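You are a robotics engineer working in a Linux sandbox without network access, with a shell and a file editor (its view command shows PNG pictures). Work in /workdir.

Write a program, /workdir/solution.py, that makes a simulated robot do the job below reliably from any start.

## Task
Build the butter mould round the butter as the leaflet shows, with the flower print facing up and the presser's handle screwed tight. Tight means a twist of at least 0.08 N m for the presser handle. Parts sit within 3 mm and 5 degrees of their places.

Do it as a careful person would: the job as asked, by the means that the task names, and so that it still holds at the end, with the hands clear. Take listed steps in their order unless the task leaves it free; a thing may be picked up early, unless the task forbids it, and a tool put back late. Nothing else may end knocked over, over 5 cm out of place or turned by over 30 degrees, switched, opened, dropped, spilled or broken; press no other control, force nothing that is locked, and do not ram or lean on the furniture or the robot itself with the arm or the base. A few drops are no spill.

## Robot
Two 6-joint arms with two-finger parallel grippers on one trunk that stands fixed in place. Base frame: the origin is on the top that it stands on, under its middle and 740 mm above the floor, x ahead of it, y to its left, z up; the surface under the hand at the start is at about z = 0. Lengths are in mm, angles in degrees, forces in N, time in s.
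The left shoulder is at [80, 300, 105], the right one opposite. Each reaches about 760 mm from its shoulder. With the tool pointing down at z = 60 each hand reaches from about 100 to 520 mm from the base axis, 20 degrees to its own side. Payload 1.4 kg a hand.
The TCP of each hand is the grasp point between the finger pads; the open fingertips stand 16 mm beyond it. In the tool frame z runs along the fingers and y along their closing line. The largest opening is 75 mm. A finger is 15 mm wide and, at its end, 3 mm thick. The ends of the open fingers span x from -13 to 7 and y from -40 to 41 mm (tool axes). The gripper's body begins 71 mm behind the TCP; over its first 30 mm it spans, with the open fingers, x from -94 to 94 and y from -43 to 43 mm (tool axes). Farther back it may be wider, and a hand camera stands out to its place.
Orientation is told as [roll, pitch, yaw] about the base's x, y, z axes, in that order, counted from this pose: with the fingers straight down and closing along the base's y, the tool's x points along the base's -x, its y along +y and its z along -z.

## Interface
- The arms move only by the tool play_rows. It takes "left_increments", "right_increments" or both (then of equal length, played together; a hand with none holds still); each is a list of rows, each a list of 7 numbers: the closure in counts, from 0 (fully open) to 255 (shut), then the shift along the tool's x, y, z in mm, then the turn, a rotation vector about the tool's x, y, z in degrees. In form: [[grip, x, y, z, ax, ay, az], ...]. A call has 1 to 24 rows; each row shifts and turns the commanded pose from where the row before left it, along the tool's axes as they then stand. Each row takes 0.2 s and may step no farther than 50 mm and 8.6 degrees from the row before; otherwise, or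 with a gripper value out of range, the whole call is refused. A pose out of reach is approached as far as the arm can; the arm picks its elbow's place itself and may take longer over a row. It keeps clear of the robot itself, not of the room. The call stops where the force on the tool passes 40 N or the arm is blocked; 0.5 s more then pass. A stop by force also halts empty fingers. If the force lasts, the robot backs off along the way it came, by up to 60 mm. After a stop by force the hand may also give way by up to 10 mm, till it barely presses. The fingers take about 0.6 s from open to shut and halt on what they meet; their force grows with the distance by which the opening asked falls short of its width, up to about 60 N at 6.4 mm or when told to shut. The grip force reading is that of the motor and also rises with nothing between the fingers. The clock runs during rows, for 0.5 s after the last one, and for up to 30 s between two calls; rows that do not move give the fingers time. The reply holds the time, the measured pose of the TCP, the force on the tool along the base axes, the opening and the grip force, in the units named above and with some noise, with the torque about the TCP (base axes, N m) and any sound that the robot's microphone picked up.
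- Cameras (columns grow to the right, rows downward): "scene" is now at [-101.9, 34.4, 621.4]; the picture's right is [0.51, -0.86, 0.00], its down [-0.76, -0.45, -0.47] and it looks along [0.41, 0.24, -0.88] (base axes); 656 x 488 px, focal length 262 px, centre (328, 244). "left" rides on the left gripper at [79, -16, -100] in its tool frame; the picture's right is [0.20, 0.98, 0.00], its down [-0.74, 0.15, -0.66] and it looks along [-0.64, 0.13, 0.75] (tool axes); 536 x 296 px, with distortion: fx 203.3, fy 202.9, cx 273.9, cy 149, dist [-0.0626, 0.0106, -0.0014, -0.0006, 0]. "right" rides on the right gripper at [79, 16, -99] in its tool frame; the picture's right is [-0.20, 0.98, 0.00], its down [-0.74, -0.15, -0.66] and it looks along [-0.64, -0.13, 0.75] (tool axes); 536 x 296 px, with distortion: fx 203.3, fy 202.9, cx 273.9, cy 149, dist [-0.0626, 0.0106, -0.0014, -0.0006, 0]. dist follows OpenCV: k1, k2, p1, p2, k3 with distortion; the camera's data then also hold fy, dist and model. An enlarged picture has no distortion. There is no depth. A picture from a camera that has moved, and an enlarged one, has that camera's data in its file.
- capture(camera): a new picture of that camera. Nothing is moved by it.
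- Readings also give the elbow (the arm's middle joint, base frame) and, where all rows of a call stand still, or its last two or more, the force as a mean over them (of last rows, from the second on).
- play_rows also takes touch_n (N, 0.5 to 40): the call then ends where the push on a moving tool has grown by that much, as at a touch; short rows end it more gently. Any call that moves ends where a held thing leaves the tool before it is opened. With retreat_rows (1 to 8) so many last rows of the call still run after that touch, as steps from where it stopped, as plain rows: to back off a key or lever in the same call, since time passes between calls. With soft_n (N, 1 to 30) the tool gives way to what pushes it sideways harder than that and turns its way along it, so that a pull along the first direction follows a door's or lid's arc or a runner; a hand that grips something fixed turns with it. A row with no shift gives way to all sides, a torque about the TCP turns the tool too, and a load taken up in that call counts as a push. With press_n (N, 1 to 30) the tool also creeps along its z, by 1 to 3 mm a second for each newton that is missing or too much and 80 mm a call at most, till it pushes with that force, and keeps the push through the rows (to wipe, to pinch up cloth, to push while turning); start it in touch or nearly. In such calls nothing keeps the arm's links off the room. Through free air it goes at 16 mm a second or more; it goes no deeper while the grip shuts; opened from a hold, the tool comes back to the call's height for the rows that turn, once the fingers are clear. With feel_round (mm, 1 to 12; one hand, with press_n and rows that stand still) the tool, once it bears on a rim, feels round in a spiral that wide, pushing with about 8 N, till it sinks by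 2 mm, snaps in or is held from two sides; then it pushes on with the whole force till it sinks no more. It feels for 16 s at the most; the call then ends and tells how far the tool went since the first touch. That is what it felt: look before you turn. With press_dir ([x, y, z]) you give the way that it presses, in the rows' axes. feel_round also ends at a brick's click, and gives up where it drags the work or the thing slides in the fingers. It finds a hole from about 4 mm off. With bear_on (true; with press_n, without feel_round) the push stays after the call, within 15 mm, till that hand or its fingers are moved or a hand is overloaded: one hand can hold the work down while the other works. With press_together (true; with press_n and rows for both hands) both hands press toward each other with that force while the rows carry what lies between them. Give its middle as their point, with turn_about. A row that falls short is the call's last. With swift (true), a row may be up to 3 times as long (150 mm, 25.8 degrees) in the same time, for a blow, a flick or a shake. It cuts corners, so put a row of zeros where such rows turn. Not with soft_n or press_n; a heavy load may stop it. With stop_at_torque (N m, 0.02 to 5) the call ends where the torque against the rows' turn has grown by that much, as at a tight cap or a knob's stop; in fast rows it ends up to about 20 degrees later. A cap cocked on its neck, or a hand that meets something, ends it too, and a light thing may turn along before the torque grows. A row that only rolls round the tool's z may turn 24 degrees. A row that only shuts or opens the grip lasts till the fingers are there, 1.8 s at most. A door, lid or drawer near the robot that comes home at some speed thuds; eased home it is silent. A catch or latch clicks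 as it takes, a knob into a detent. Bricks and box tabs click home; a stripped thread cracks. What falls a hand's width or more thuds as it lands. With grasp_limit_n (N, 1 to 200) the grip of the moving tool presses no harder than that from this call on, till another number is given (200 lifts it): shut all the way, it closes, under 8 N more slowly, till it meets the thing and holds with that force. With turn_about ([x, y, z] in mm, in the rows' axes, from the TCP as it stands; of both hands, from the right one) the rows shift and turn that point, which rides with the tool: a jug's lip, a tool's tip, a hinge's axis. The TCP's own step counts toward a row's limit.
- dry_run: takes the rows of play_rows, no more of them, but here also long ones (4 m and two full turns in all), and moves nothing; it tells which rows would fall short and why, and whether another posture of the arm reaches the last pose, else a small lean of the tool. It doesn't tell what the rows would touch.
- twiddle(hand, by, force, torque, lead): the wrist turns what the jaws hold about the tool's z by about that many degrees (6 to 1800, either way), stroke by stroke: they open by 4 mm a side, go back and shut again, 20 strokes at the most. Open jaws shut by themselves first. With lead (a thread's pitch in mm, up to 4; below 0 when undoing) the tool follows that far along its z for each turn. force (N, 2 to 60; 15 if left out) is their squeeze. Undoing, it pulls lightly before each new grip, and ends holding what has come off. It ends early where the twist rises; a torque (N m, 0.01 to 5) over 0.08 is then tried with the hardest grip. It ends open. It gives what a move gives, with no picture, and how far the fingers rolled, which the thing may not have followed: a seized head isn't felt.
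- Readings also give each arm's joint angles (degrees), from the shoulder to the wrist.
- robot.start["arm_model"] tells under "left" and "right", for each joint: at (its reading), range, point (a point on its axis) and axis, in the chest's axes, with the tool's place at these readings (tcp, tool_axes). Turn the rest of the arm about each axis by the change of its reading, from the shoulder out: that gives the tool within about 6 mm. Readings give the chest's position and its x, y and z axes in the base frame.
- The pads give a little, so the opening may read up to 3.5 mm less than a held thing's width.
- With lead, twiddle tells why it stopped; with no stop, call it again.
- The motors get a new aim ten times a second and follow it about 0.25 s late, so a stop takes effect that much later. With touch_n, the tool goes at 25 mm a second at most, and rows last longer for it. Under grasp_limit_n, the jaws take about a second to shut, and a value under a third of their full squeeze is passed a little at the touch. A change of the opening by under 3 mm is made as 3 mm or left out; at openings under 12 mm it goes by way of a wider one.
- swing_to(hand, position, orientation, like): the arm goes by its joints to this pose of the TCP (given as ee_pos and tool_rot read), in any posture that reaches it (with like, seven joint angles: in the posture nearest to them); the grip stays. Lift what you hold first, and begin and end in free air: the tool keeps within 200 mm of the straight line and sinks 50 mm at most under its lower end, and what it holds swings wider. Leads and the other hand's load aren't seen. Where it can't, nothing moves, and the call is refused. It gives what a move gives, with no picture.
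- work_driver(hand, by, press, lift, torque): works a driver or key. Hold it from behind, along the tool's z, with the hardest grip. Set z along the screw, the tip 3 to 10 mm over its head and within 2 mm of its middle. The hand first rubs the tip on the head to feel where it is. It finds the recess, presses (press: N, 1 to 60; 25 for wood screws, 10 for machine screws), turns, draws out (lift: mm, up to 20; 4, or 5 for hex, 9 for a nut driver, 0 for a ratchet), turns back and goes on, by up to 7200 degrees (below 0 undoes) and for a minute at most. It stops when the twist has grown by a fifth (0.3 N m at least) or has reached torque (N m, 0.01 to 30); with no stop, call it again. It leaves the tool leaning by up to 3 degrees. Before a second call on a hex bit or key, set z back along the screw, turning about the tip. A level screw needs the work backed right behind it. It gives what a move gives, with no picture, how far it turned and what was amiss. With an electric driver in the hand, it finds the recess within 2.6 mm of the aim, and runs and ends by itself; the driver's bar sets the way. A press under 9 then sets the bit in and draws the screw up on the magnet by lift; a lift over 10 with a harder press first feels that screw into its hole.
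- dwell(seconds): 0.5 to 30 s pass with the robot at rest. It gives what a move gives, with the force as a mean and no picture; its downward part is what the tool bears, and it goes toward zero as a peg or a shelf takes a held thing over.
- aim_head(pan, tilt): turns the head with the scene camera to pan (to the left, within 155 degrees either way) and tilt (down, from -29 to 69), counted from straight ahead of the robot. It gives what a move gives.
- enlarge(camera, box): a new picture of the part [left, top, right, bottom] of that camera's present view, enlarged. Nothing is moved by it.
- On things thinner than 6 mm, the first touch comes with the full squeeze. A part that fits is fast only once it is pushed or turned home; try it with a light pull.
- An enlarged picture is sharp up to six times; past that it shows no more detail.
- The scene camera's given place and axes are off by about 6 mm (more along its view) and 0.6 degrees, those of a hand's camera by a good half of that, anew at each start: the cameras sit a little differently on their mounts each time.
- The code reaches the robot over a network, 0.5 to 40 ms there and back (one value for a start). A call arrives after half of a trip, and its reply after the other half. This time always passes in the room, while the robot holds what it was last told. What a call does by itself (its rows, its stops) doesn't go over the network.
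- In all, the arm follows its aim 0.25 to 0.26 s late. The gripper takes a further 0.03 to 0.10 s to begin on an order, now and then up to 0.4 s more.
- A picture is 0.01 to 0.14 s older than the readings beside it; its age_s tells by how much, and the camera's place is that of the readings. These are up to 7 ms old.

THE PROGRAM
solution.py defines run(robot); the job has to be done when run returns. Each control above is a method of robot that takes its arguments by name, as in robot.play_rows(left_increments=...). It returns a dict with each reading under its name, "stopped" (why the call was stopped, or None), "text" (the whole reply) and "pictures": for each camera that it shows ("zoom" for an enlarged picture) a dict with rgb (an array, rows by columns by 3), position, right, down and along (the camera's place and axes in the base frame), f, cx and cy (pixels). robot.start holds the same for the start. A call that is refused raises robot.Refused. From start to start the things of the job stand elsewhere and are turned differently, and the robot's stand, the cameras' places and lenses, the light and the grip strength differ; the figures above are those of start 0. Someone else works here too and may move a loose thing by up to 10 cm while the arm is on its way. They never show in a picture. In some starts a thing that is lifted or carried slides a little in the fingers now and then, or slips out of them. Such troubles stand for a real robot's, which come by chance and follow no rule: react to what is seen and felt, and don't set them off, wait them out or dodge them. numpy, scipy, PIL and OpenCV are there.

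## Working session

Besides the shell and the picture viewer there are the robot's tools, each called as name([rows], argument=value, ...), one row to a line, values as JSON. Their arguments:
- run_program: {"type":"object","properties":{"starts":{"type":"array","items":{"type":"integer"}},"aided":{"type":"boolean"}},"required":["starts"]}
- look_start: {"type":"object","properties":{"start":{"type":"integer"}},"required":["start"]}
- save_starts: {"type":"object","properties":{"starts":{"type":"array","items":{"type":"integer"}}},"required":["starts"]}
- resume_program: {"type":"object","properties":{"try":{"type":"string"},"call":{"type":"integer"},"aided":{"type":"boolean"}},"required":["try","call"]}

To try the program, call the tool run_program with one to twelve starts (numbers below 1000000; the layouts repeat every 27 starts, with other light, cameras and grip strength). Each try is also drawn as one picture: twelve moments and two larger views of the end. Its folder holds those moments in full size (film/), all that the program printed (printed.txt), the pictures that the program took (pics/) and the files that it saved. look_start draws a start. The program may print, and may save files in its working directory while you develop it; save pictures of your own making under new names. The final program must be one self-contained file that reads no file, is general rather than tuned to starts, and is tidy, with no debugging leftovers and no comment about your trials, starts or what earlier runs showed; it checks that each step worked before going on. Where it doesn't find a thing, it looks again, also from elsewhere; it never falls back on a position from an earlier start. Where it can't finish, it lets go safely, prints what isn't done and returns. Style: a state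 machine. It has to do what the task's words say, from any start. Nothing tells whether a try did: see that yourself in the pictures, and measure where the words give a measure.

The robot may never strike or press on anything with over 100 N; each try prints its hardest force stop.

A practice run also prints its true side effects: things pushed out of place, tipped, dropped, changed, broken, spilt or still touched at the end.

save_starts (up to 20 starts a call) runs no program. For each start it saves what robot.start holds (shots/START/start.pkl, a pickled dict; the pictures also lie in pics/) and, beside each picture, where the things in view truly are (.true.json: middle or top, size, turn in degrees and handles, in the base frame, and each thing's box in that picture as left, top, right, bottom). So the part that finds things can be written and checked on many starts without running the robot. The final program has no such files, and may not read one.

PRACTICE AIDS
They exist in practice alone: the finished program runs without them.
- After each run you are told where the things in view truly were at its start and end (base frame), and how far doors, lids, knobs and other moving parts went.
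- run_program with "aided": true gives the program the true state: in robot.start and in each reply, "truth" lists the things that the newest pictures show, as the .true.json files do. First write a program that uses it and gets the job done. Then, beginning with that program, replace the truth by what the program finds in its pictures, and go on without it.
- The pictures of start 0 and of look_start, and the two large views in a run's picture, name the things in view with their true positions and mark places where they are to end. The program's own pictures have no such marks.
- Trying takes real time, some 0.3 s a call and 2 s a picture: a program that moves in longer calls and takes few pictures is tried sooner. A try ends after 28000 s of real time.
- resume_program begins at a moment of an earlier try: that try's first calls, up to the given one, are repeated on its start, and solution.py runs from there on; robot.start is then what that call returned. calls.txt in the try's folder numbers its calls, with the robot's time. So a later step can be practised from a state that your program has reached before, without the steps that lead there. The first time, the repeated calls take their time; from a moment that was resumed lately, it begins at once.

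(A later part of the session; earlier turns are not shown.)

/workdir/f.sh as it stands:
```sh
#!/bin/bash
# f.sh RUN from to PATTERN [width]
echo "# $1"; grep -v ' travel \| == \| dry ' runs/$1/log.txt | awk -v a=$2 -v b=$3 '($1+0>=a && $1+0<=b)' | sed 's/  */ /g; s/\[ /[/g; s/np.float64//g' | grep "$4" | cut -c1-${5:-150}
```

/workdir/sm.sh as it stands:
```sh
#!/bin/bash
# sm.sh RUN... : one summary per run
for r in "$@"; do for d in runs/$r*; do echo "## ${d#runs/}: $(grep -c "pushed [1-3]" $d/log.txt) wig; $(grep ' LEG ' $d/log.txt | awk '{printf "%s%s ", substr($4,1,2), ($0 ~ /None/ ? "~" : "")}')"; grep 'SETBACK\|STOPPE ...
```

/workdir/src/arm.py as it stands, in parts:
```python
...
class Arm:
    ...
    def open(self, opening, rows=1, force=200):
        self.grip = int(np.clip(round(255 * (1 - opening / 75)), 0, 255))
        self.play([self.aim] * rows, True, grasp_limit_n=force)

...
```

run_program(starts=[81,82,83,84,85,86,88,89,90,50,51,52], aided=true)

```text
start 81: the program ran to its end; ended at 56 s after 62 calls; force stops 0; side effects: bm print is still touched; picture: runs/033_start81/film.png
truly, at the start (base frame, mm): butter mould base middle [431.0, 371.0, 18.0], turned -9.0 degrees; flower print plate middle [83.0, 105.0, 6.0], turned -102.0 degrees; chilled butter block middle [480.0, 195.0, 24.0], turned -103.0 degrees; grooved side board middle [220.0, 466.0, 46.0], turned -122.0 degrees; end board middle [118.0, 475.0, 42.0], turned -32.0 degrees; clamping yoke middle [367.0, 770.0, 21.0], turned 70.0 degrees; grooved side board middle [181.0, 490.0, 46.0], turned -122.0 degrees; end board middle [167.0, 554.0, 42.0], turned -32.0 degrees; clamping yoke middle [242.0, 655.0, 21.0], turned -59.0 degrees; presser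 plate middle [168.0, -52.0, 15.0], turned 24.0 degrees; presser handle middle [343.0, -37.0, 17.0], turned -58.0 degrees; milk setting bowl middle [538.0, -160.0, 42.0], turned -94.0 degrees; butter saucer middle [311.0, 88.0, 6.0], turned -94.0 degrees; leaflet middle [682.0, 300.0, 133.0], turned -94.0 degrees; board rack middle [181.0, 490.0, 11.0], turned -122.0 degrees
truly, at the end (base frame, mm): butter mould base middle [431.0, 371.0, 18.0], turned -9.0 degrees; flower print plate middle [83.0, 105.0, 6.0], turned -102.0 degrees; chilled butter block middle [480.0, 195.0, 24.0], turned -103.0 degrees; grooved side board middle [220.0, 466.0, 46.0], turned -122.0 degrees; end board middle [118.0, 475.0, 42.0], turned -32.0 degrees; presser plate middle [168.0, -52.0, 15.0], turned 24.0 degrees; presser handle middle [343.0, -37.0, 17.0], turned -58.0 degrees; butter saucer middle [311.0, 88.0, 6.0], turned -94.0 degrees; board rack middle [181.0, 490.0, 11.0], turned -122.0 degrees
Not done: plate, butter, side A, side B, end A, end B, yoke A, yoke B, presser, handle (it found no way there; nothing moved).

start 82: the program ran to its end; ended at 914 s after 860 calls; force stops 0; side effects: none; picture: runs/033_start82/film.png
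truly, at the start (base frame, mm): butter mould base middle [309.0, 75.0, 18.0], turned -98.0 degrees; flower print plate middle [182.0, -327.0, 6.0], turned -25.0 degrees; chilled butter block middle [238.0, -162.0, 28.0], turned -111.0 degrees; grooved side board middle [416.0, 346.0, 46.0], turned -99.0 degrees; end board middle [318.0, 314.0, 42.0], turned -9.0 degrees; clamping yoke middle [345.0, 550.0, 21.0], turned -129.0 degrees; grooved side board middle [371.0, 353.0, 46.0], turned -99.0 degrees; end board middle [333.0, 406.0, 42.0], turned -9.0 degrees; clamping yoke middle [517.0, 483.0, 21.0], turned -102.0 degrees; presser plate middle [115.0, 10.0, 15.0], turned 73.0 degrees; presser handle middle [396.0, -113.0, 17.0], turned 37.0 degrees; milk setting bowl middle [444.0, -456.0, 42.0], turned -105.0 degrees; butter saucer middle [238.0, -162.0, 6.0], turned -111.0 degrees; leaflet middle [586.0, -85.0, 133.0], turned -101.0 degrees; board rack middle [371.0, 353.0, 11.0], turned -99.0 degrees
truly, at the end (base frame, mm): butter mould base middle [309.0, 75.0, 18.0], turned -98.0 degrees; chilled butter block middle [309.0, 74.0, 64.0], turned -99.0 degrees; grooved side board middle [341.0, 70.0, 58.0], turned -98.0 degrees; end board middle [301.0, 14.0, 62.0], turned -98.0 degrees; clamping yoke middle [321.0, 157.0, 87.0], turned -98.0 degrees; grooved side board middle [277.0, 79.0, 58.0], turned 82.0 degrees; end board middle [317.0, 136.0, 62.0], turned -98.0 degrees; clamping yoke middle [298.0, -8.0, 87.0], turned -98.0 degrees; presser plate middle [310.0, 76.0, 103.0], turned 80.0 degrees; presser handle middle [310.0, 76.0, 130.0], turned 155.0 degrees
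The mould is built and its handle is tight.

start 83: the program ran to its end; ended at 894 s after 810 calls; force stops 0; side effects: none; picture: runs/033_start83/film.png
truly, at the start (base frame, mm): butter mould base middle [401.0, 66.0, 18.0], turned -155.0 degrees; flower print plate middle [137.0, -109.0, 6.0], turned 170.0 degrees; chilled butter block middle [338.0, -191.0, 28.0], turned -82.0 degrees; grooved side board middle [368.0, 398.0, 46.0], turned -93.0 degrees; end board middle [274.0, 355.0, 42.0], turned -3.0 degrees; clamping yoke middle [453.0, 494.0, 21.0], turned -172.0 degrees; grooved side board middle [322.0, 400.0, 46.0], turned -93.0 degrees; end board middle [278.0, 449.0, 42.0], turned -3.0 degrees; clamping yoke middle [364.0, 561.0, 21.0], turned 37.0 degrees; presser plate middle [208.0, -382.0, 15.0], turned -151.0 degrees; presser handle middle [374.0, -370.0, 17.0], turned -23.0 degrees; butter saucer middle [338.0, -191.0, 6.0], turned -82.0 degrees; board rack middle [322.0, 400.0, 11.0], turned -93.0 degrees; milk setting bowl middle [592.0, -390.0, 42.0], turned -92.0 degrees; cream crock middle [642.0, 559.0, 97.0], turned -92.0 degrees
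truly, at the end (base frame, mm): butter mould base middle [401.0, 66.0, 18.0], turned -155.0 degrees; chilled butter block middle [400.0, 67.0, 64.0], turned 25.0 degrees; grooved side board middle [414.0, 37.0, 58.0], turned -156.0 degrees; end board middle [457.0, 91.0, 62.0], turned -156.0 degrees; clamping yoke middle [477.0, 101.0, 87.0], turned 24.0 degrees; grooved side board middle [388.0, 96.0, 58.0], turned 24.0 degrees; end board middle [345.0, 40.0, 62.0], turned -156.0 degrees; clamping yoke middle [325.0, 32.0, 87.0], turned -156.0 degrees; presser plate middle [400.0, 66.0, 103.0], turned -157.0 degrees; presser handle middle [400.0, 66.0, 130.0], turned -82.0 degrees
The mould is built and its handle is tight.

start 84: the program ran to its end; ended at 158 s after 160 calls; force stops 0; side effects: none; picture: runs/033_start84/film.png
truly, at the start (base frame, mm): butter mould base middle [398.0, -45.0, 18.0], turned -11.0 degrees; flower print plate middle [119.0, -172.0, 6.0], turned 173.0 degrees; chilled butter block middle [194.0, 60.0, 24.0], turned 63.0 degrees; grooved side board middle [461.0, 156.0, 46.0], turned -114.0 degrees; end board middle [358.0, 150.0, 42.0], turned -24.0 degrees; clamping yoke middle [418.0, 333.0, 21.0], turned -71.0 degrees; grooved side board middle [419.0, 175.0, 46.0], turned -114.0 degrees; end board middle [396.0, 236.0, 42.0], turned -24.0 degrees; presser plate middle [160.0, -415.0, 15.0], turned 62.0 degrees; presser handle middle [348.0, -429.0, 17.0], turned -117.0 degrees; butter saucer middle [333.0, -264.0, 6.0], turned -91.0 degrees; board rack middle [419.0, 175.0, 11.0], turned -114.0 degrees; cream crock middle [606.0, 449.0, 97.0], turned -91.0 degrees; milk setting bowl middle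 [573.0, -500.0, 42.0], turned -91.0 degrees; leaflet middle [655.0, -58.0, 133.0], turned -92.0 degrees
truly, at the end (base frame, mm): butter mould base middle [398.0, -45.0, 18.0], turned -11.0 degrees; flower print plate middle [134.0, -176.0, 6.0], turned 143.0 degrees; chilled butter block middle [194.0, 60.0, 24.0], turned 63.0 degrees; grooved side board middle [461.0, 156.0, 46.0], turned -114.0 degrees; end board middle [358.0, 150.0, 42.0], turned -24.0 degrees; clamping yoke middle [418.0, 333.0, 21.0], turned -71.0 degrees; grooved side board middle [419.0, 175.0, 46.0], turned -114.0 degrees; end board middle [396.0, 236.0, 42.0], turned -24.0 degrees; clamping yoke middle [191.0, 431.0, 21.0], turned 107.0 degrees; presser plate middle [160.0, -415.0, 15.0], turned 62.0 degrees; presser handle middle [348.0, -429.0, 17.0], turned -117.0 degrees; butter saucer middle [333.0, -264.0, 6.0], turned -91.0 degrees
Not done: plate, butter, side A, side B, end A, end B, yoke A, yoke B, presser, handle (the left arm fell short).

start 85: the program ran to its end; ended at 953 s after 814 calls; force stops 0; side effects: none; picture: runs/033_start85/film.png
truly, at the start (base frame, mm): butter mould base middle [300.0, -52.0, 18.0], turned -79.0 degrees; flower print plate middle [125.0, -114.0, 6.0], turned 102.0 degrees; chilled butter block middle [483.0, -107.0, 24.0], turned -139.0 degrees; grooved side board middle [380.0, 219.0, 46.0], turned -74.0 degrees; end board middle [304.0, 149.0, 42.0], turned 16.0 degrees; clamping yoke middle [14.0, 159.0, 21.0], turned 45.0 degrees; grooved side board middle [336.0, 206.0, 46.0], turned -74.0 degrees; end board middle [279.0, 239.0, 42.0], turned 16.0 degrees; clamping yoke middle [306.0, 400.0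, 21.0], turned -82.0 degrees; presser plate middle [450.0, -443.0, 15.0], turned 136.0 degrees; presser handle middle [253.0, -307.0, 17.0], turned -124.0 degrees; butter saucer middle [398.0, -287.0, 6.0], turned -81.0 degrees; board rack middle [336.0, 206.0, 11.0], turned -74.0 degrees; cream crock middle [539.0, 464.0, 97.0], turned -81.0 degrees; milk setting bowl middle [675.0, -476.0, 42.0], turned -81.0 degrees; leaflet middle [682.0, 81.0, 133.0], turned -82.0 degrees
truly, at the end (base frame, mm): butter mould base middle [300.0, -52.0, 18.0], turned -79.0 degrees; flower print plate middle [301.0, -53.0, 34.0], turned 101.0 degrees; chilled butter block middle [299.0, -53.0, 64.0], turned -79.0 degrees; grooved side board middle [268.0, -58.0, 58.0], turned 101.0 degrees; end board middle [289.0, 175.0, 28.0], turned -166.0 degrees; clamping yoke middle [315.0, -133.0, 87.0], turned -79.0 degrees; grooved side board middle [331.0, -46.0, 58.0], turned -79.0 degrees; end board middle [312.0, -112.0, 62.0], turned -79.0 degrees; clamping yoke middle [284.0, 30.0, 87.0], turned -79.0 degrees; presser plate middle [299.0, -51.0, 103.0], turned -81.0 degrees; presser handle middle [299.0, -51.0, 130.0], turned 90.0 degrees
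The mould is built and its handle is tight.

start 86: the program ran to its end; ended at 1001 s after 930 calls; force stops 0; side effects: none; picture: runs/033_start86/film.png
truly, at the start (base frame, mm): butter mould base middle [335.0, -59.0, 18.0], turned -2.0 degrees; flower print plate middle [182.0, -191.0, 6.0], turned -172.0 degrees; chilled butter block middle [438.0, -198.0, 24.0], turned -33.0 degrees; grooved side board middle [275.0, 170.0, 46.0], turned -99.0 degrees; end board middle [177.0, 138.0, 42.0], turned -9.0 degrees; clamping yoke middle [416.0, 333.0, 21.0], turned -83.0 degrees; grooved side board middle [229.0, 177.0, 46.0], turned -99.0 degrees; end board middle [191.0, 231.0, 42.0], turned -9.0 degrees; clamping yoke middle [386.0, 213.0, 21.0], turned -170.0 degrees; presser plate middle [263.0, -444.0, 15.0], turned -2.0 degrees; presser handle middle [409.0, -402.0, 17.0], turned 73.0 degrees; butter saucer middle [367.0, -286.0, 6.0], turned -85.0 degrees; board rack middle [229.0, 177.0, 11.0], turned -99.0 degrees; cream crock middle [604.0, 412.0, 97.0], turned -89.0 degrees; leaflet middle [616.0, -154.0, 133.0], turned -92.0 degrees; milk setting bowl middle [611.0, -538.0, 42.0], turned -89.0 degrees
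truly, at the end (base frame, mm): butter mould base middle [335.0, -59.0, 18.0], turned -2.0 degrees; chilled butter block middle [334.0, -60.0, 64.0], turned -3.0 degrees; grooved side board middle [335.0, -27.0, 58.0], turned -2.0 degrees; end board middle [272.0, -58.0, 62.0], turned -2.0 degrees; clamping yoke middle [418.0, -62.0, 87.0], turned 178.0 degrees; grooved side board middle [333.0, -91.0, 58.0], turned 178.0 degrees; end board middle [396.0, -61.0, 62.0], turned -2.0 degrees; clamping yoke middle [252.0, -56.0, 87.0], turned 178.0 degrees; presser plate middle [333.0, -59.0, 103.0], turned -4.0 degrees; presser handle middle [333.0, -59.0, 130.0], turned -139.0 degrees
The mould is built and its handle is tight.

start 88: the program ran to its end; ended at 906 s after 856 calls; force stops 0; side effects: none; picture: runs/033_start88/film.png
truly, at the start (base frame, mm): butter mould base middle [356.0, -161.0, 18.0], turned 18.0 degrees; flower print plate middle [172.0, -372.0, 6.0], turned 119.0 degrees; chilled butter block middle [456.0, -327.0, 24.0], turned -91.0 degrees; grooved side board middle [389.0, 65.0, 46.0], turned -104.0 degrees; end board middle [288.0, 42.0, 42.0], turned -14.0 degrees; clamping yoke middle [234.0, 316.0, 21.0], turned -160.0 degrees; grooved side board middle [344.0, 76.0, 46.0], turned -104.0 degrees; end board middle [312.0, 133.0, 42.0], turned -14.0 degrees; clamping yoke middle [165.0, 47.0, 21.0], turned 177.0 degrees; presser plate middle [157.0, -606.0, 15.0], turned 134.0 degrees; presser handle middle [370.0, -656.0, 17.0], turned -20.0 degrees; butter saucer middle [356.0, -454.0, 6.0], turned -85.0 degrees; cream crock middle [551.0, 285.0, 97.0], turned -85.0 degrees; board rack middle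 [344.0, 76.0, 11.0], turned -104.0 degrees; leaflet middle [634.0, -133.0, 133.0], turned -89.0 degrees; milk setting bowl middle [620.0, -663.0, 42.0], turned -85.0 degrees
truly, at the end (base frame, mm): butter mould base middle [356.0, -161.0, 18.0], turned 18.0 degrees; chilled butter block middle [355.0, -160.0, 64.0], turned 18.0 degrees; grooved side board middle [346.0, -130.0, 58.0], turned 18.0 degrees; end board middle [297.0, -180.0, 62.0], turned 18.0 degrees; clamping yoke middle [434.0, -136.0, 87.0], turned -162.0 degrees; grooved side board middle [365.0, -192.0, 58.0], turned -163.0 degrees; end board middle [414.0, -142.0, 62.0], turned 18.0 degrees; clamping yoke middle [276.0, -186.0, 87.0], turned -162.0 degrees; presser plate middle [355.0, -161.0, 103.0], turned -164.0 degrees; presser handle middle [355.0, -161.0, 130.0], turned -165.0 degrees
The mould is built and its handle is tight.

start 89: the program ran to its end; ended at 493 s after 514 calls; force stops 0; side effects: bm end0 is still touched; picture: runs/033_start89/film.png
truly, at the start (base frame, mm): butter mould base middle [492.0, 172.0, 18.0], turned -175.0 degrees; flower print plate middle [267.0, 42.0, 6.0], turned -102.0 degrees; chilled butter block middle [192.0, 86.0, 24.0], turned 63.0 degrees; grooved side board middle [461.0, 492.0, 46.0], turned -105.0 degrees; end board middle [360.0, 470.0, 42.0], turned -15.0 degrees; clamping yoke middle [148.0, 438.0, 21.0], turned -141.0 degrees; grooved side board middle [417.0, 504.0, 46.0], turned -105.0 degrees; end board middle [385.0, 561.0, 42.0], turned -15.0 degrees; clamping yoke middle [558.0, 560.0, 21.0], turned 168.0 degrees; presser plate middle [100.0, -71.0, 15.0], turned -11.0 degrees; presser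 handle middle [265.0, -203.0, 17.0], turned 8.0 degrees; milk setting bowl middle [550.0, -294.0, 42.0], turned -102.0 degrees; board rack middle [417.0, 504.0, 11.0], turned -105.0 degrees; butter saucer middle [359.0, -18.0, 6.0], turned -102.0 degrees
truly, at the end (base frame, mm): butter mould base middle [492.0, 172.0, 18.0], turned -175.0 degrees; chilled butter block middle [489.0, 172.0, 64.0], turned -174.0 degrees; grooved side board middle [489.0, 204.0, 58.0], turned 5.0 degrees; end board middle [557.0, 176.0, 168.0], turned -174.0 degrees; clamping yoke middle [148.0, 438.0, 21.0], turned -141.0 degrees; grooved side board middle [495.0, 141.0, 58.0], turned -175.0 degrees; end board middle [430.0, 166.0, 62.0], turned -174.0 degrees; clamping yoke middle [558.0, 560.0, 21.0], turned 168.0 degrees; presser plate middle [100.0, -71.0, 15.0], turned -11.0 degrees; presser handle middle [265.0, -203.0, 17.0], turned 8.0 degrees; leaflet middle [755.0, 143.0, 133.0], turned -102.0 degrees; butter saucer middle [359.0, -18.0, 6.0], turned -102.0 degrees; board rack middle [417.0, 504.0, 11.0], turned -105.0 degrees
Not done: end A, yoke A, yoke B, presser, handle (the base is not under the hand).

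start 90: the program ran to its end; ended at 1023 s after 867 calls; force stops 0; side effects: none; picture: runs/033_start90/film.png
truly, at the start (base frame, mm): butter mould base middle [420.0, -217.0, 18.0], turned -89.0 degrees; flower print plate middle [280.0, -700.0, 6.0], turned 57.0 degrees; chilled butter block middle [233.0, -198.0, 24.0], turned -69.0 degrees; grooved side board middle [200.0, 59.0, 46.0], turned -52.0 degrees; end board middle [156.0, -35.0, 42.0], turned 38.0 degrees; clamping yoke middle [418.0, 142.0, 21.0], turned -174.0 degrees; grooved side board middle [163.0, 31.0, 46.0], turned -52.0 degrees; end board middle [98.0, 40.0, 42.0], turned 38.0 degrees; clamping yoke middle [316.0, 124.0, 21.0], turned -6.0 degrees; presser plate middle [177.0, -556.0, 15.0], turned -69.0 degrees; presser handle middle [390.0, -689.0, 17.0], turned 26.0 degrees; butter saucer middle [346.0, -479.0, 6.0], turned -87.0 degrees; leaflet middle [649.0, -256.0, 133.0], turned -98.0 degrees; cream crock middle [567.0, 253.0, 97.0], turned -87.0 degrees; board rack middle [163.0, 31.0, 11.0], turned -52.0 degrees
truly, at the end (base frame, mm): butter mould base middle [420.0, -217.0, 18.0], turned -89.0 degrees; grooved side board middle [453.0, -217.0, 58.0], turned -89.0 degrees; end board middle [419.0, -155.0, 62.0], turned -90.0 degrees; clamping yoke middle [419.0, -134.0, 87.0], turned 91.0 degrees; grooved side board middle [388.0, -217.0, 58.0], turned 91.0 degrees; end board middle [422.0, -279.0, 62.0], turned -89.0 degrees; clamping yoke middle [421.0, -300.0, 87.0], turned -89.0 degrees; presser plate middle [420.0, -215.0, 103.0], turned -91.0 degrees; presser handle middle [420.0, -215.0, 130.0], turned 16.0 degrees
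The mould is built and its handle is tight.

start 50: the program ran to its end; ended at 206 s after 238 calls; force stops 0; side effects: none; picture: runs/033_start50/film.png
truly, at the start (base frame, mm): butter mould base middle [398.0, 187.0, 18.0], turned -19.0 degrees; flower print plate middle [149.0, -6.0, 6.0], turned 99.0 degrees; chilled butter block middle [257.0, -64.0, 24.0], turned -101.0 degrees; grooved side board middle [453.0, 466.0, 46.0], turned -110.0 degrees; end board middle [350.0, 454.0, 42.0], turned -20.0 degrees; clamping yoke middle [524.0, 490.0, 21.0], turned 171.0 degrees; grooved side board middle [409.0, 482.0, 46.0], turned -110.0 degrees; end board middle [383.0, 543.0, 42.0], turned -20.0 degrees; clamping yoke middle [444.0, 745.0, 21.0], turned -63.0 degrees; presser plate middle [53.0, -125.0, 15.0], turned 51.0 degrees; presser handle middle [269.0, -235.0, 17.0], turned -39.0 degrees; milk setting bowl middle [534.0, -302.0, 42.0], turned -102.0 degrees; board rack middle [409.0, 482.0, 11.0], turned -110.0 degrees; butter saucer middle [342.0, -27.0, 6.0], turned -102.0 degrees
truly, at the end (base frame, mm): butter mould base middle [398.0, 187.0, 18.0], turned -19.0 degrees; flower print plate middle [398.0, 186.0, 34.0], turned 161.0 degrees; chilled butter block middle [397.0, 187.0, 64.0], turned -19.0 degrees; grooved side board middle [435.0, 441.0, 46.0], turned -111.0 degrees; end board middle [350.0, 454.0, 42.0], turned -20.0 degrees; clamping yoke middle [524.0, 490.0, 21.0], turned 171.0 degrees; grooved side board middle [388.0, 157.0, 58.0], turned 160.0 degrees; end board middle [382.0, 543.0, 42.0], turned -21.0 degrees; clamping yoke middle [444.0, 745.0, 21.0], turned -63.0 degrees; presser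 plate middle [53.0, -125.0, 15.0], turned 51.0 degrees; presser handle middle [269.0, -235.0, 17.0], turned -39.0 degrees
Not done: side B, end A, end B, yoke A, yoke B, presser, handle (no side is in sight).

start 51: the program ran to its end; ended at 883 s after 808 calls; force stops 0; side effects: none; picture: runs/033_start51/film.png
truly, at the start (base frame, mm): butter mould base middle [300.0, -186.0, 18.0], turned 18.0 degrees; flower print plate middle [487.0, -554.0, 6.0], turned -133.0 degrees; chilled butter block middle [494.0, -190.0, 24.0], turned -86.0 degrees; grooved side board middle [343.0, 160.0, 46.0], turned -52.0 degrees; end board middle [300.0, 66.0, 42.0], turned 38.0 degrees; clamping yoke middle [254.0, -71.0, 21.0], turned 117.0 degrees; grooved side board middle [307.0, 131.0, 46.0], turned -52.0 degrees; end board middle [242.0, 140.0, 42.0], turned 38.0 degrees; clamping yoke middle [258.0, 335.0, 21.0], turned -156.0 degrees; presser plate middle [195.0, -441.0, 15.0], turned 123.0 degrees; presser handle middle [336.0, -418.0, 17.0], turned 73.0 degrees; board rack middle [307.0, 131.0, 11.0], turned -52.0 degrees; cream crock middle [522.0, 414.0, 97.0], turned -78.0 degrees; butter saucer middle [428.0, -344.0, 6.0], turned -78.0 degrees; leaflet middle [646.0, 2.0, 133.0], turned -64.0 degrees
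truly, at the end (base frame, mm): butter mould base middle [300.0, -186.0, 18.0], turned 18.0 degrees; chilled butter block middle [300.0, -187.0, 64.0], turned -162.0 degrees; grooved side board middle [290.0, -155.0, 58.0], turned 18.0 degrees; end board middle [241.0, -205.0, 62.0], turned 18.0 degrees; clamping yoke middle [379.0, -160.0, 87.0], turned 18.0 degrees; grooved side board middle [310.0, -217.0, 58.0], turned -162.0 degrees; end board middle [358.0, -167.0, 62.0], turned 18.0 degrees; clamping yoke middle [220.0, -211.0, 87.0], turned -162.0 degrees; presser plate middle [299.0, -186.0, 103.0], turned -164.0 degrees; presser handle middle [299.0, -186.0, 130.0], turned -145.0 degrees
The mould is built and its handle is tight.

start 52: the program ran to its end; ended at 90 s after 107 calls; force stops 0; side effects: none; picture: runs/033_start52/film.png
truly, at the start (base frame, mm): butter mould base middle [285.0, -239.0, 18.0], turned 162.0 degrees; flower print plate middle [186.0, -416.0, 6.0], turned 94.0 degrees; chilled butter block middle [36.0, -492.0, 24.0], turned 128.0 degrees; grooved side board middle [343.0, 19.0, 46.0], turned -104.0 degrees; end board middle [242.0, -4.0, 42.0], turned -14.0 degrees; clamping yoke middle [452.0, -30.0, 21.0], turned -19.0 degrees; grooved side board middle [298.0, 30.0, 46.0], turned -104.0 degrees; end board middle [265.0, 87.0, 42.0], turned -14.0 degrees; clamping yoke middle [124.0, -69.0, 21.0], turned -169.0 degrees; presser plate middle [200.0, -675.0, 15.0], turned -28.0 degrees; presser handle middle [402.0, -505.0, 17.0], turned -177.0 degrees; leaflet middle [609.0, -269.0, 133.0], turned -99.0 degrees; butter saucer middle [306.0, -461.0, 6.0], turned -97.0 degrees; cream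 crock middle [642.0, 225.0, 97.0], turned -97.0 degrees; board rack middle [298.0, 30.0, 11.0], turned -104.0 degrees; milk setting bowl middle [522.0, -718.0, 42.0], turned -97.0 degrees
truly, at the end (base frame, mm): butter mould base middle [285.0, -239.0, 18.0], turned 162.0 degrees; flower print plate middle [285.0, -238.0, 34.0], turned 162.0 degrees; chilled butter block middle [36.0, -492.0, 24.0], turned 128.0 degrees; grooved side board middle [343.0, 19.0, 46.0], turned -104.0 degrees; end board middle [242.0, -4.0, 42.0], turned -14.0 degrees; clamping yoke middle [452.0, -30.0, 21.0], turned -19.0 degrees; grooved side board middle [298.0, 30.0, 46.0], turned -104.0 degrees; end board middle [265.0, 87.0, 42.0], turned -14.0 degrees; clamping yoke middle [124.0, -69.0, 21.0], turned -169.0 degrees; presser plate middle [200.0, -675.0, 15.0], turned -28.0 degrees; presser handle middle [402.0, -505.0, 17.0], turned -177.0 degrees
Not done: butter, side A, side B, end A, end B, yoke A, yoke B, presser, handle (no butter is in sight).
```

```bash
cd /workdir; ./sm.sh 033
```

```text
## 033_start50: 0 wig; pl pl bu bu si si~ 
88 SETBACK the butter is not under the hand
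202 STOPPED play_rows stopped in row 6 (left hand): the held thing left the tool; the commanded pose is now the measured one
202 SETBACK the left arm stopped: stopped in row 6 (left hand): the held thing left the tool; the commanded pose is now the measur
216 SETBACK no side is in sight
## 033_start51: 0 wig; pl pl bu si si~ si~ si~ si si en en en yo yo pr pr ha~ ha~ ha 
## 033_start52: 0 wig; pl pl 
71 SETBACK no butter is in sight
## 033_start81: 0 wig; pl pl 
55 STOPPED reach , approached as far as the arm can: row 2 (row 2: the arm would meet the robot's body; short by 22.0 mm and 2.0 d
56 SETBACK it found no way there; nothing moved
57 STOPPED reach , approached as far as the arm can: row 1 (row 1: the arm would meet the robot's body; short by 12.0 mm and 1.0 d
58 SETBACK it found no way there; nothing moved
59 STOPPED reach , approached as far as the arm can: row 1 (row 1: the arm would meet the robot's body; short by 13.0 mm and 1.0 d
60 SETBACK it found no way there; nothing moved
61 STOPPED reach , approached as far as the arm can: row 1 (row 1: the arm would meet the robot's body; short by 12.0 mm and 1.0 d
62 SETBACK it found no way there; nothing moved
## 033_start82: 0 wig; pl~ pl~ pl bu si si si si en en yo yo pr ha~ ha~ ha~ ha~ ha 
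## 033_start83: 0 wig; pl pl bu bu si si en en yo yo pr pr pr ha~ ha ha 
124 SETBACK the butter does not sit right
149 STOPPED play_rows stopped in row 4 (left hand): the held thing left the tool; the commanded pose is now the measured one
## 033_start84: 0 wig; pl pl pl pl pl 
68 STOPPED play_rows stopped in row 5 (left hand): the held thing left the tool; the commanded pose is now the measured one
68 SETBACK the left arm stopped: stopped in row 5 (left hand): the held thing left the tool; the commanded pose is now the measure
92 STOPPED reach , approached as far as the arm can: row 4 (row 4: the arm would meet the robot's body; short by 7.0 mm and 0.0 de
93 SETBACK it found no way there; nothing moved
134 STOPPED reach , approached as far as the arm can: row 2 (row 2: the arm would meet the robot's body; short by 3.0 mm and 0.0 d
135 SETBACK it found no way there; nothing moved
159 STOPPED reach , approached as far as the arm can: row 3 (row 3: the arm would meet the robot's body; short by 3.0 mm and 0.0 d
160 SETBACK the left arm fell short
## 033_start85: 0 wig; pl pl bu bu bu bu si si si en en en en yo yo yo pr pr ha~ ha~ ha 
95 SETBACK the butter is not under the hand
270 STOPPED play_rows stopped in row 5 (right hand): the held thing left the tool; the commanded pose is now the measured one
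270 SETBACK the right arm stopped: stopped in row 5 (right hand): the held thing left the tool; the commanded pose is now the meas
304 SETBACK the base has been moved
## 033_start86: 1 wig; pl pl bu si si si si si en en en yo yo yo pr pr ha~ ha~ ha 
246 SETBACK the side 1 does not sit right
## 033_start88: 0 wig; pl pl bu si si~ si en en en en yo yo pr pr ha~ ha~ ha 
105 SETBACK the butter does not sit right
## 033_start89: 1 wig; pl pl bu bu si si~ si si en en en en~ en en 
135 SETBACK the butter does not sit right
160 STOPPED play_rows stopped in row 3 (left hand): the held thing left the tool; the commanded pose is now the measured one
197 SETBACK the butter does not sit right
464 SETBACK the base is not under the hand
## 033_start90: 1 wig; pl pl bu si si en en yo yo pr ha~ ha~ ha~ ha~ ha ha 
```

```bash
cd /workdir && ./f.sh 033_start81 30 58 "allowed\|LEG\|STOPPED\|grasp\|true_up" 220; grep " dry " runs/033_start81/log.txt | tail -3 | cut -c1-250;  ./f.sh 033_start84 30 160 "allowed.*True\|LEG\|STOPPED\|grasp\|true_up\|TRUTH" 200; ./f.sh 033_start52 0 80 "butter" 200
```

```text
# 033_start81
 31 41 true_up ['base', 'rack', 'butter', 'yoke 1', 'yoke 2'] 0.72 397 5.87 [-18.77 -17.72 30.38 -3.45 7.3 -1.46]
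 32 41 allowed left [-94.67 -8.39 135.11 40.2 0.12 9.17] False
 33 41 allowed left [-94.03 -13.81 139.03 36.77 -0.71 9.71] False
 34 41 allowed left [-93.27 -19.34 142.95 33.46 -1.67 10.27] False
 35 41 allowed left [-95.03 -2.47 131.72 47.57 1.55 8.82] False
 36 41 allowed left [-95.51 2.75 128.01 51.01 2.16 8.25] False
 37 41 allowed left [-94.46 -7.8 135.46 44.2 0.85 9.41] False
 38 41 allowed left [-94.25 -14.05 139.33 31.75 -1.42 9.33] False
 39 41 allowed left [-94.8 -1.73 132.58 50.91 2.28 8.94] False
 40 41 allowed left [-94.22 -7.17 136. 47.98 1.62 9.62] True
 41 41 allowed left [-93.79 -13.37 139.06 41.24 0.05 10.05] False
 42 41 allowed left [-93.53 -19.35 143.57 27.9 -2.39 9.78] False
 43 41 allowed left [-93.78 -19.06 144.48 21.74 -3.05 9.24] False
 44 41 allowed left [-92.38 -25. 146.88 30.31 -2.78 10.86] True
 45 41 allowed left [-93.53 -12.76 139.45 45.18 0.85 10.34] False
 45 41 LEG plate left plate lean -5.00 [-41.13 0. 18.96] 2.00 [431.61 364.52 28.02]
 54 52 grasp [-2.33 -0.12 6.55 -0. 0.17 -0.18] 49.00 60.40
 55 53 STOPPED reach , approached as far as the arm can: row 2 (row 2: the arm would meet the robot's body; short by 22.0 mm and 2.0 degrees) right_ee_pos: [-415.1, -775.6
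 57 54 STOPPED reach , approached as far as the arm can: row 1 (row 1: the arm would meet the robot's body; short by 12.0 mm and 1.0 degrees) right_ee_pos: [-415.1, -775.6
  43    41   dry 12 16 left hand would fall short: row 13, 14, 15, 16 (row 13: the arm would meet the robot's body; short by 21.0 mm and 0.0 degrees; no clear posture reaches the last pose from here)
  44    41   dry 12 16 every row is in reach
  45    41   dry 12 16 left hand would fall short: row 16 (row 16: the arm would meet the robot's body; short by 4.0 mm and 0.0 degrees; another posture of the arm reaches the last pose)
# 033_start84
 37 28 allowed left [-82.57 51.03 54.14 69.97 19.43 -75.66] True
 37 28 LEG plate left plate lean 20.00 [17.58 0. 19.76] 1.90 [398.14 -50.09 28.01]
 40 43 true_up ['base', 'rack', 'butter', 'plate', 'presser', 'yoke 1'] 0.79 334 3.80 [6.37 7.94 6.65 3.12 -0.61 -0.56]
 57 43 allowed left [-82.26 46.82 61.04 65.78 16.64 -75.23] True
 57 43 LEG plate left plate lean 20.00 [17.58 0. 19.76] 1.42 [399.07 -49.7 27.99]
 66 55 TRUTH plate(119,-172,6 y174 t0)
 66 55 grasp [-0.65 -1.22 3.08 0.18 -0.04 -0.13] 48.90 52.20
 67 57 TRUTH plate(119,-169,23 y174 t1)
 68 58 STOPPED play_rows stopped in row 5 (left hand): the held thing left the tool; the commanded pose is now the measured one
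 68 58 TRUTH plate(134,-176,6 y143 t0)
 86 73 allowed left [-81.18 45.98 62.12 59.41 7.83 -43.5 ] True
 86 73 LEG plate left plate lean 15.00 [-2.59 0. 19.64] 0.32 [398.9 -50.46 27.93]
 92 91 STOPPED reach , approached as far as the arm can: row 4 (row 4: the arm would meet the robot's body; short by 7.0 mm and 0.0 degrees) right_ee_pos: [-413.8, -775.6,
 125 106 allowed left [-80.71 45.61 63.14 54.84 11. -42.32] True
 125 106 LEG plate left plate lean 20.00 [17.58 0. 19.76] 1.35 [398.94 -50.57 27.91]
 134 125 STOPPED reach , approached as far as the arm can: row 2 (row 2: the arm would meet the robot's body; short by 3.0 mm and 0.0 degrees) right_ee_pos: [-413.9, -775.5,
 153 140 allowed left [-81.12 45.83 62.3 59.22 7.67 -43.59] True
 153 140 LEG plate left plate lean 15.00 [-2.59 0. 19.64] 0.31 [398.92 -50.53 27.89]
 159 157 STOPPED reach , approached as far as the arm can: row 3 (row 3: the arm would meet the robot's body; short by 3.0 mm and 0.0 degrees) right_ee_pos: [-413.9, -775.5,
# 033_start52
 1 3 TRUTH base(285,-239,18 y162 t0) plate(186,-416,6 y94 t0) butter(36,-492,24 y128 t0) side(343,19,46 y-104 t0) end(242,-4,42 y-14 t0) yoke(452,-30,21 y-19 t0) side(298,30,46 y-104 t0) end(265,87,42
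 71 76 SETBACK no butter is in sight
```

```bash
cd /workdir && ./f.sh 033_start85 88 96 "butter" ; ./f.sh 033_start85 255 330 "LEG\|STOPPED\|grasp\|TRUTH\|SETB\|SEEK\|end\|base" 170 | head -60
```

```text
# 033_start85
 89 104 true_up ['base', 'rack', 'butter'] 0.77 239 4.75 [19.99 -13.1 14.06 -3.99 -1.5 3.77]
 89 104 note r butter 0.92 0.93 7 0.07 [0. 0. -0.34 0.05 0.04 0.01] False
 89 104 LEG butter right butter lean 15.00 [-2.59 0. 33.14] 0.27 [293.35 -48.69 39.88]
 92 108 note r butter 0.97 0.91 33 0.69 [0.68 -1.67 -1.39 0.02 -0.12 -0.03] True
 93 109 TRUTH butter(541,-164,24 y-133 t0)
 94 109 TRUTH butter(544,-166,24 y-133 t0)
 94 109 note r butter 0.01 0.03 53 0.00 [-0.01 0. -0.01 -0. -0. 0. ] False
 95 109 note r butter 0.01 0.03 68 0.00 [-0.01 0.01 -0. -0. 0. 0. ] False
 95 109 SETBACK the butter is not under the hand
# 033_start85
 257 275 LEG end 2 right end B lean 25.00 [-4.23 0. 78.75] 0.54 [304.95 -108.9 27.83]
 264 291 note r end 2 0.70 0.48 36 0.46 [-0.22 -0.63 0.04 -0.19 -0.02 0. ] True
 265 291 note r end 2 0.91 0.80 56 0.48 [0.08 -0.14 0.24 -0.23 0.03 0.06] True
 268 295 TRUTH end(303,149,42 y15 t2)
 268 295 grasp [1.26 0.03 2.63 -0.32 0.35 0.27] 10.00 57.30
 269 296 TRUTH end(303,148,61 y15 t1)
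 270 298 STOPPED play_rows stopped in row 5 (right hand): the held thing left the tool; the commanded pose is now the measured one
 270 298 TRUTH end(289,175,28 y-161 t90)
 270 298 SETBACK the right arm stopped: stopped in row 5 (right hand): the held thing left the tool; the commanded pose is now the measured one
 276 313 review base 0.82 158 0.02 [0.05 0.09 0.01 -0. 0. -0. ]
 282 313 review end 1 0.80 86 0.14 [-0.27 0.3 0.03 0.05 -0.01 0. ]
 283 313 SEEK end 2 [303.45 160.96 174.55]
 284 313 note s end 2 0.56 0.55 29 1.00 [0.55 -0.19 -0.04 0.71 0.06 -0.16] True
 284 313 off end 2 [0.47 -0.8 -0.02 0.7 0.04 -0.7 ]
 286 313 LEG end 1 right end B lean 40.00 [-6.43 0. 77.93] 1.19 [304.81 -108.83 27.8 ]
 293 330 note r end 1 0.77 0.56 36 0.33 [0.01 0.11 -0.42 0.03 0.05 0.12] True
 294 330 note r end 1 0.89 0.61 65 0.73 [0.15 -0.21 0.58 -0.16 -0.01 -0.01] True
 297 334 TRUTH end(289,175,28 y-164 t90) end(278,239,42 y16 t1)
 297 334 grasp [1.12 0.44 0.72 -0.14 0.03 0.08] 10.00 56.70
 298 336 TRUTH end(289,175,28 y-166 t90) end(277,238,60 y16 t0) board rack(335,206,11 y-74 t0)
 299 341 TRUTH end(309,-110,169 y-78 t1)
 300 341 TRUTH end(310,-110,168 y-78 t1)
 300 341 note r base 0.86 0.84 50 0.96 [-0.32 -1. 0.69 -0.08 -0.13 -0.1 ] True
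 301 342 TRUTH end(312,-112,148 y-79 t1)
 302 342 TRUTH end(312,-112,147 y-79 t1)
 304 342 note r base 0.89 0.92 4 0.11 [-0.22 -0.1 0.02 -0.02 0.02 -0.01] False
 304 342 note r base 0.93 0.94 5 0.12 [-0.18 -0.2 0.03 -0.04 0.02 -0.01] False
 304 342 note s base 0.39 0.41 35 0.22 [-0. -0.14 0.01 0.01 0. 0.02] False
 304 342 SETBACK the base has been moved
 305 344 TRUTH end(314,-112,192 y-80 t1)
 306 344 LEG end 1 right end B lean 40.03 [6.04 -0. 79.2 ] 0.49 [304.84 -108.88 27.8 ]
 307 346 TRUTH end(311,-113,168 y-79 t0)
 308 346 note r base 0.86 0.82 51 0.09 [0.25 0.22 -0.19 0.05 0.06 0.02] True
 309 347 TRUTH end(312,-110,148 y-79 t1)
 312 347 note r base 0.91 0.93 4 0.05 [-0.17 -0. 0.01 -0. 0.02 -0.01] False
 312 347 note r base 0.95 0.96 3 0.08 [-0.07 0.19 -0.03 0.04 -0. -0.02] False
 312 347 note s base 0.43 0.45 34 0.36 [-0. -0.21 0.01 0.01 0. 0.03] True
 312 347 note r end 2 0.64 0.64 3 0.02 [-0.06 -0. 0.02 -0. 0.01 -0.01] False
 312 347 note r end 2 0.00 0.00 0 0.00 [0. 0. 0. 0. 0. 0.] False
 312 347 note s end 2 0.60 0.59 26 0.11 [0.1 -0.02 -0.01 0.03 0.01 -0.06] True
 312 347 note r end 2 0.58 0.53 4 0.00 [-0.02 -0. 0.01 -0. -0. -0. ] False
 312 347 note r end 2 0.00 0.00 0 0.00 [0. 0. 0. 0. 0. 0.] False
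 312 347 note s end 2 0.53 0.53 29 1.01 [0.38 -0.23 -0.03 0.89 0.04 -0.19] True
 312 347 note s end 2 0.53 0.53 29 1.01 [0.38 -0.23 -0.03 0.89 0.04 -0.19] True
 312 347 note r end 2 0.00 0.00 0 0.00 [0. 0. 0. 0. 0. 0.] False
 312 347 note r end 2 0.66 0.64 3 0.02 [-0.07 -0. 0.02 -0. 0. -0. ] False
 312 347 no mishap end 2 [0.54 0.47 0.47] [0.08 -0.01 -0. 0.03 0.01 -0.06]
 312 347 note r end 1 0.67 0.69 43 1.02 [-1.58 0.02 0.89 0.04 0.54 0.08] True
 312 347 note r end 1 0.63 0.57 94 0.27 [0.16 0.01 0.03 0.08 -0.32 -0.01] True
 312 347 note s end 1 0.89 0.88 34 0.50 [-0.37 0.19 0.18 0.01 0.27 0. ] True
 312 347 no mishap end 1 [0.69] [-1.66 0.1 1.05 0.14 0.53 0.06]
 312 347 ERR watch end [-0.36 -0.15 0.02] tilt 0.93 1
 313 350 TRUTH end(311,-111,135 y-79 t0)
 316 350 note r base 0.84 0.87 3 0.02 [-0.07 0.02 0. 0. 0.01 -0.01] False
 316 350 note r base 0.90 0.87 9 1.33 [-0.13 0.63 -0.06 0.2 -0.02 -0.09] True
 316 350 note s base 0.36 0.37 38 0.09 [-0. -0.08 0.01 0.01 0. 0.01] False
 316 350 note r end 2 0.24 0.31 5 0.00 [-0.02 -0. 0.01 -0. 0. -0. ] False
 316 350 note r end 2 0.00 0.00 0 0.00 [0. 0. 0. 0. 0. 0.] False
 316 350 note s end 2 0.51 0.48 25 0.03 [0.04 -0.03 -0. 0.03 0.01 -0.01] True
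```

```bash
cd /workdir && ls runs/033_start81 runs/033_start81/film | head -40; grep " dry " runs/033_start81/log.txt | cut -c1-200 | head -12; grep " dry " runs/033_start84/log.txt | cut -c1-170 | sed -n '1,4p;20,24p'; python3 -c "
from PIL import Image
print(Image.open('/workdir/runs/033_start81/film.png').size)"
```

```text
runs/033_start81:
calls.txt
ck
film
film.png
log.txt
ov
pics
printed.txt
solution.py

runs/033_start81/film:
00_0s.png
01_5s.png
02_10s.png
03_17s.png
04_25s.png
05_28s.png
06_28s.png
07_33s.png
08_39s.png
09_47s.png
10_52s.png
11_56s.png
  26    28   dry 12 16 left hand would fall short: row 14, 15, 16 (row 14: the arm would meet the robot's body; short by 7.0 mm and 0.0 degrees; no clear posture reaches the last pose from here; it do
  27    28   dry 12 16 every row is in reach
  28    28   dry 12 16 every row is in reach
  32    41   dry 12 16 left hand would fall short: row 12, 13, 14, 15, 16 (row 12: the arm would meet the robot's body; short by 4.0 mm and 1.0 degrees; no clear posture reaches the last pose from her
  33    41   dry 12 16 left hand would fall short: row 13, 14, 15, 16 (row 13: the arm would meet the robot's body; short by 15.0 mm and 0.0 degrees; no clear posture reaches the last pose from here; 
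  34    41   dry 12 16 left hand would fall short: row 14, 15, 16 (row 14: the arm would meet the robot's body; short by 22.0 mm and 0.0 degrees; no clear posture reaches the last pose from here; it d
  35    41   dry 12 16 left hand would fall short: row 12, 13, 14, 15, 16 (row 12: the arm would meet the robot's body; short by 25.0 mm and 5.0 degrees; no clear posture reaches the last pose from he
  36    41   dry 12 16 left hand would fall short: row 12, 13, 14, 15, 16 (row 12: the arm would meet the robot's body; short by 38.0 mm and 9.0 degrees; no clear posture reaches the last pose from he
  37    41   dry 12 16 left hand would fall short: row 13, 14, 15, 16 (row 13: the arm would meet the robot's body; short by 19.0 mm and 0.0 degrees; no clear posture reaches the last pose from here; 
  38    41   dry 12 16 left hand would fall short: row 13, 14, 15, 16 (row 13: the arm would meet the robot's body; short by 21.0 mm and 0.0 degrees; no clear posture reaches the last pose from here)
  39    41   dry 12 16 left hand would fall short: row 15, 16 (row 15: the arm would meet the robot's body; short by 6.0 mm and 0.0 degrees; no clear posture reaches the last pose from here; it does w
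  40    41   dry 12 16 every row is in reach
  24    28   dry 12 16 left hand would fall short: row 14, 15, 16 (row 14: the arm would meet the robot's body; short by 13.0 mm and 0.0 degrees; no clear posture reaches
  25    28   dry 12 16 left hand would fall short: row 14, 15, 16 (row 14: the arm would meet the robot's body; short by 10.0 mm and 1.0 degrees; no clear posture reaches
  26    28   dry 12 16 left hand would fall short: row 14, 15, 16 (row 14: the arm would meet the robot's body; short by 16.0 mm and 0.0 degrees; no clear posture reaches
  27    28   dry 12 16 left hand would fall short: row 14, 15, 16 (row 14: the arm would meet the robot's body; short by 20.0 mm and 0.0 degrees; no clear posture reaches
  46    43   dry 12 16 left hand would fall short: row 14, 15, 16 (row 14: the arm would meet the robot's body; short by 10.0 mm and 1.0 degrees; no clear posture reaches
  47    43   dry 12 16 left hand would fall short: row 14, 15, 16 (row 14: the arm would meet the robot's body; short by 15.0 mm and 0.0 degrees; no clear posture reaches
  48    43   dry 12 16 left hand would fall short: row 15, 16 (row 15: the arm would meet the robot's body; short by 10.0 mm and 0.0 degrees; no clear posture reaches the
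  49    43   dry 12 16 left hand would fall short: row 14, 15, 16 (row 14: the arm would meet the robot's body; short by 20.0 mm and 0.0 degrees; no clear posture reaches
  50    43   dry 12 16 left hand would fall short: row 8, 14, 15, 16 (row 8: the arm would meet the robot's body; short by 19.0 mm and 4.0 degrees; no clear posture reach
(1280, 1000)
```

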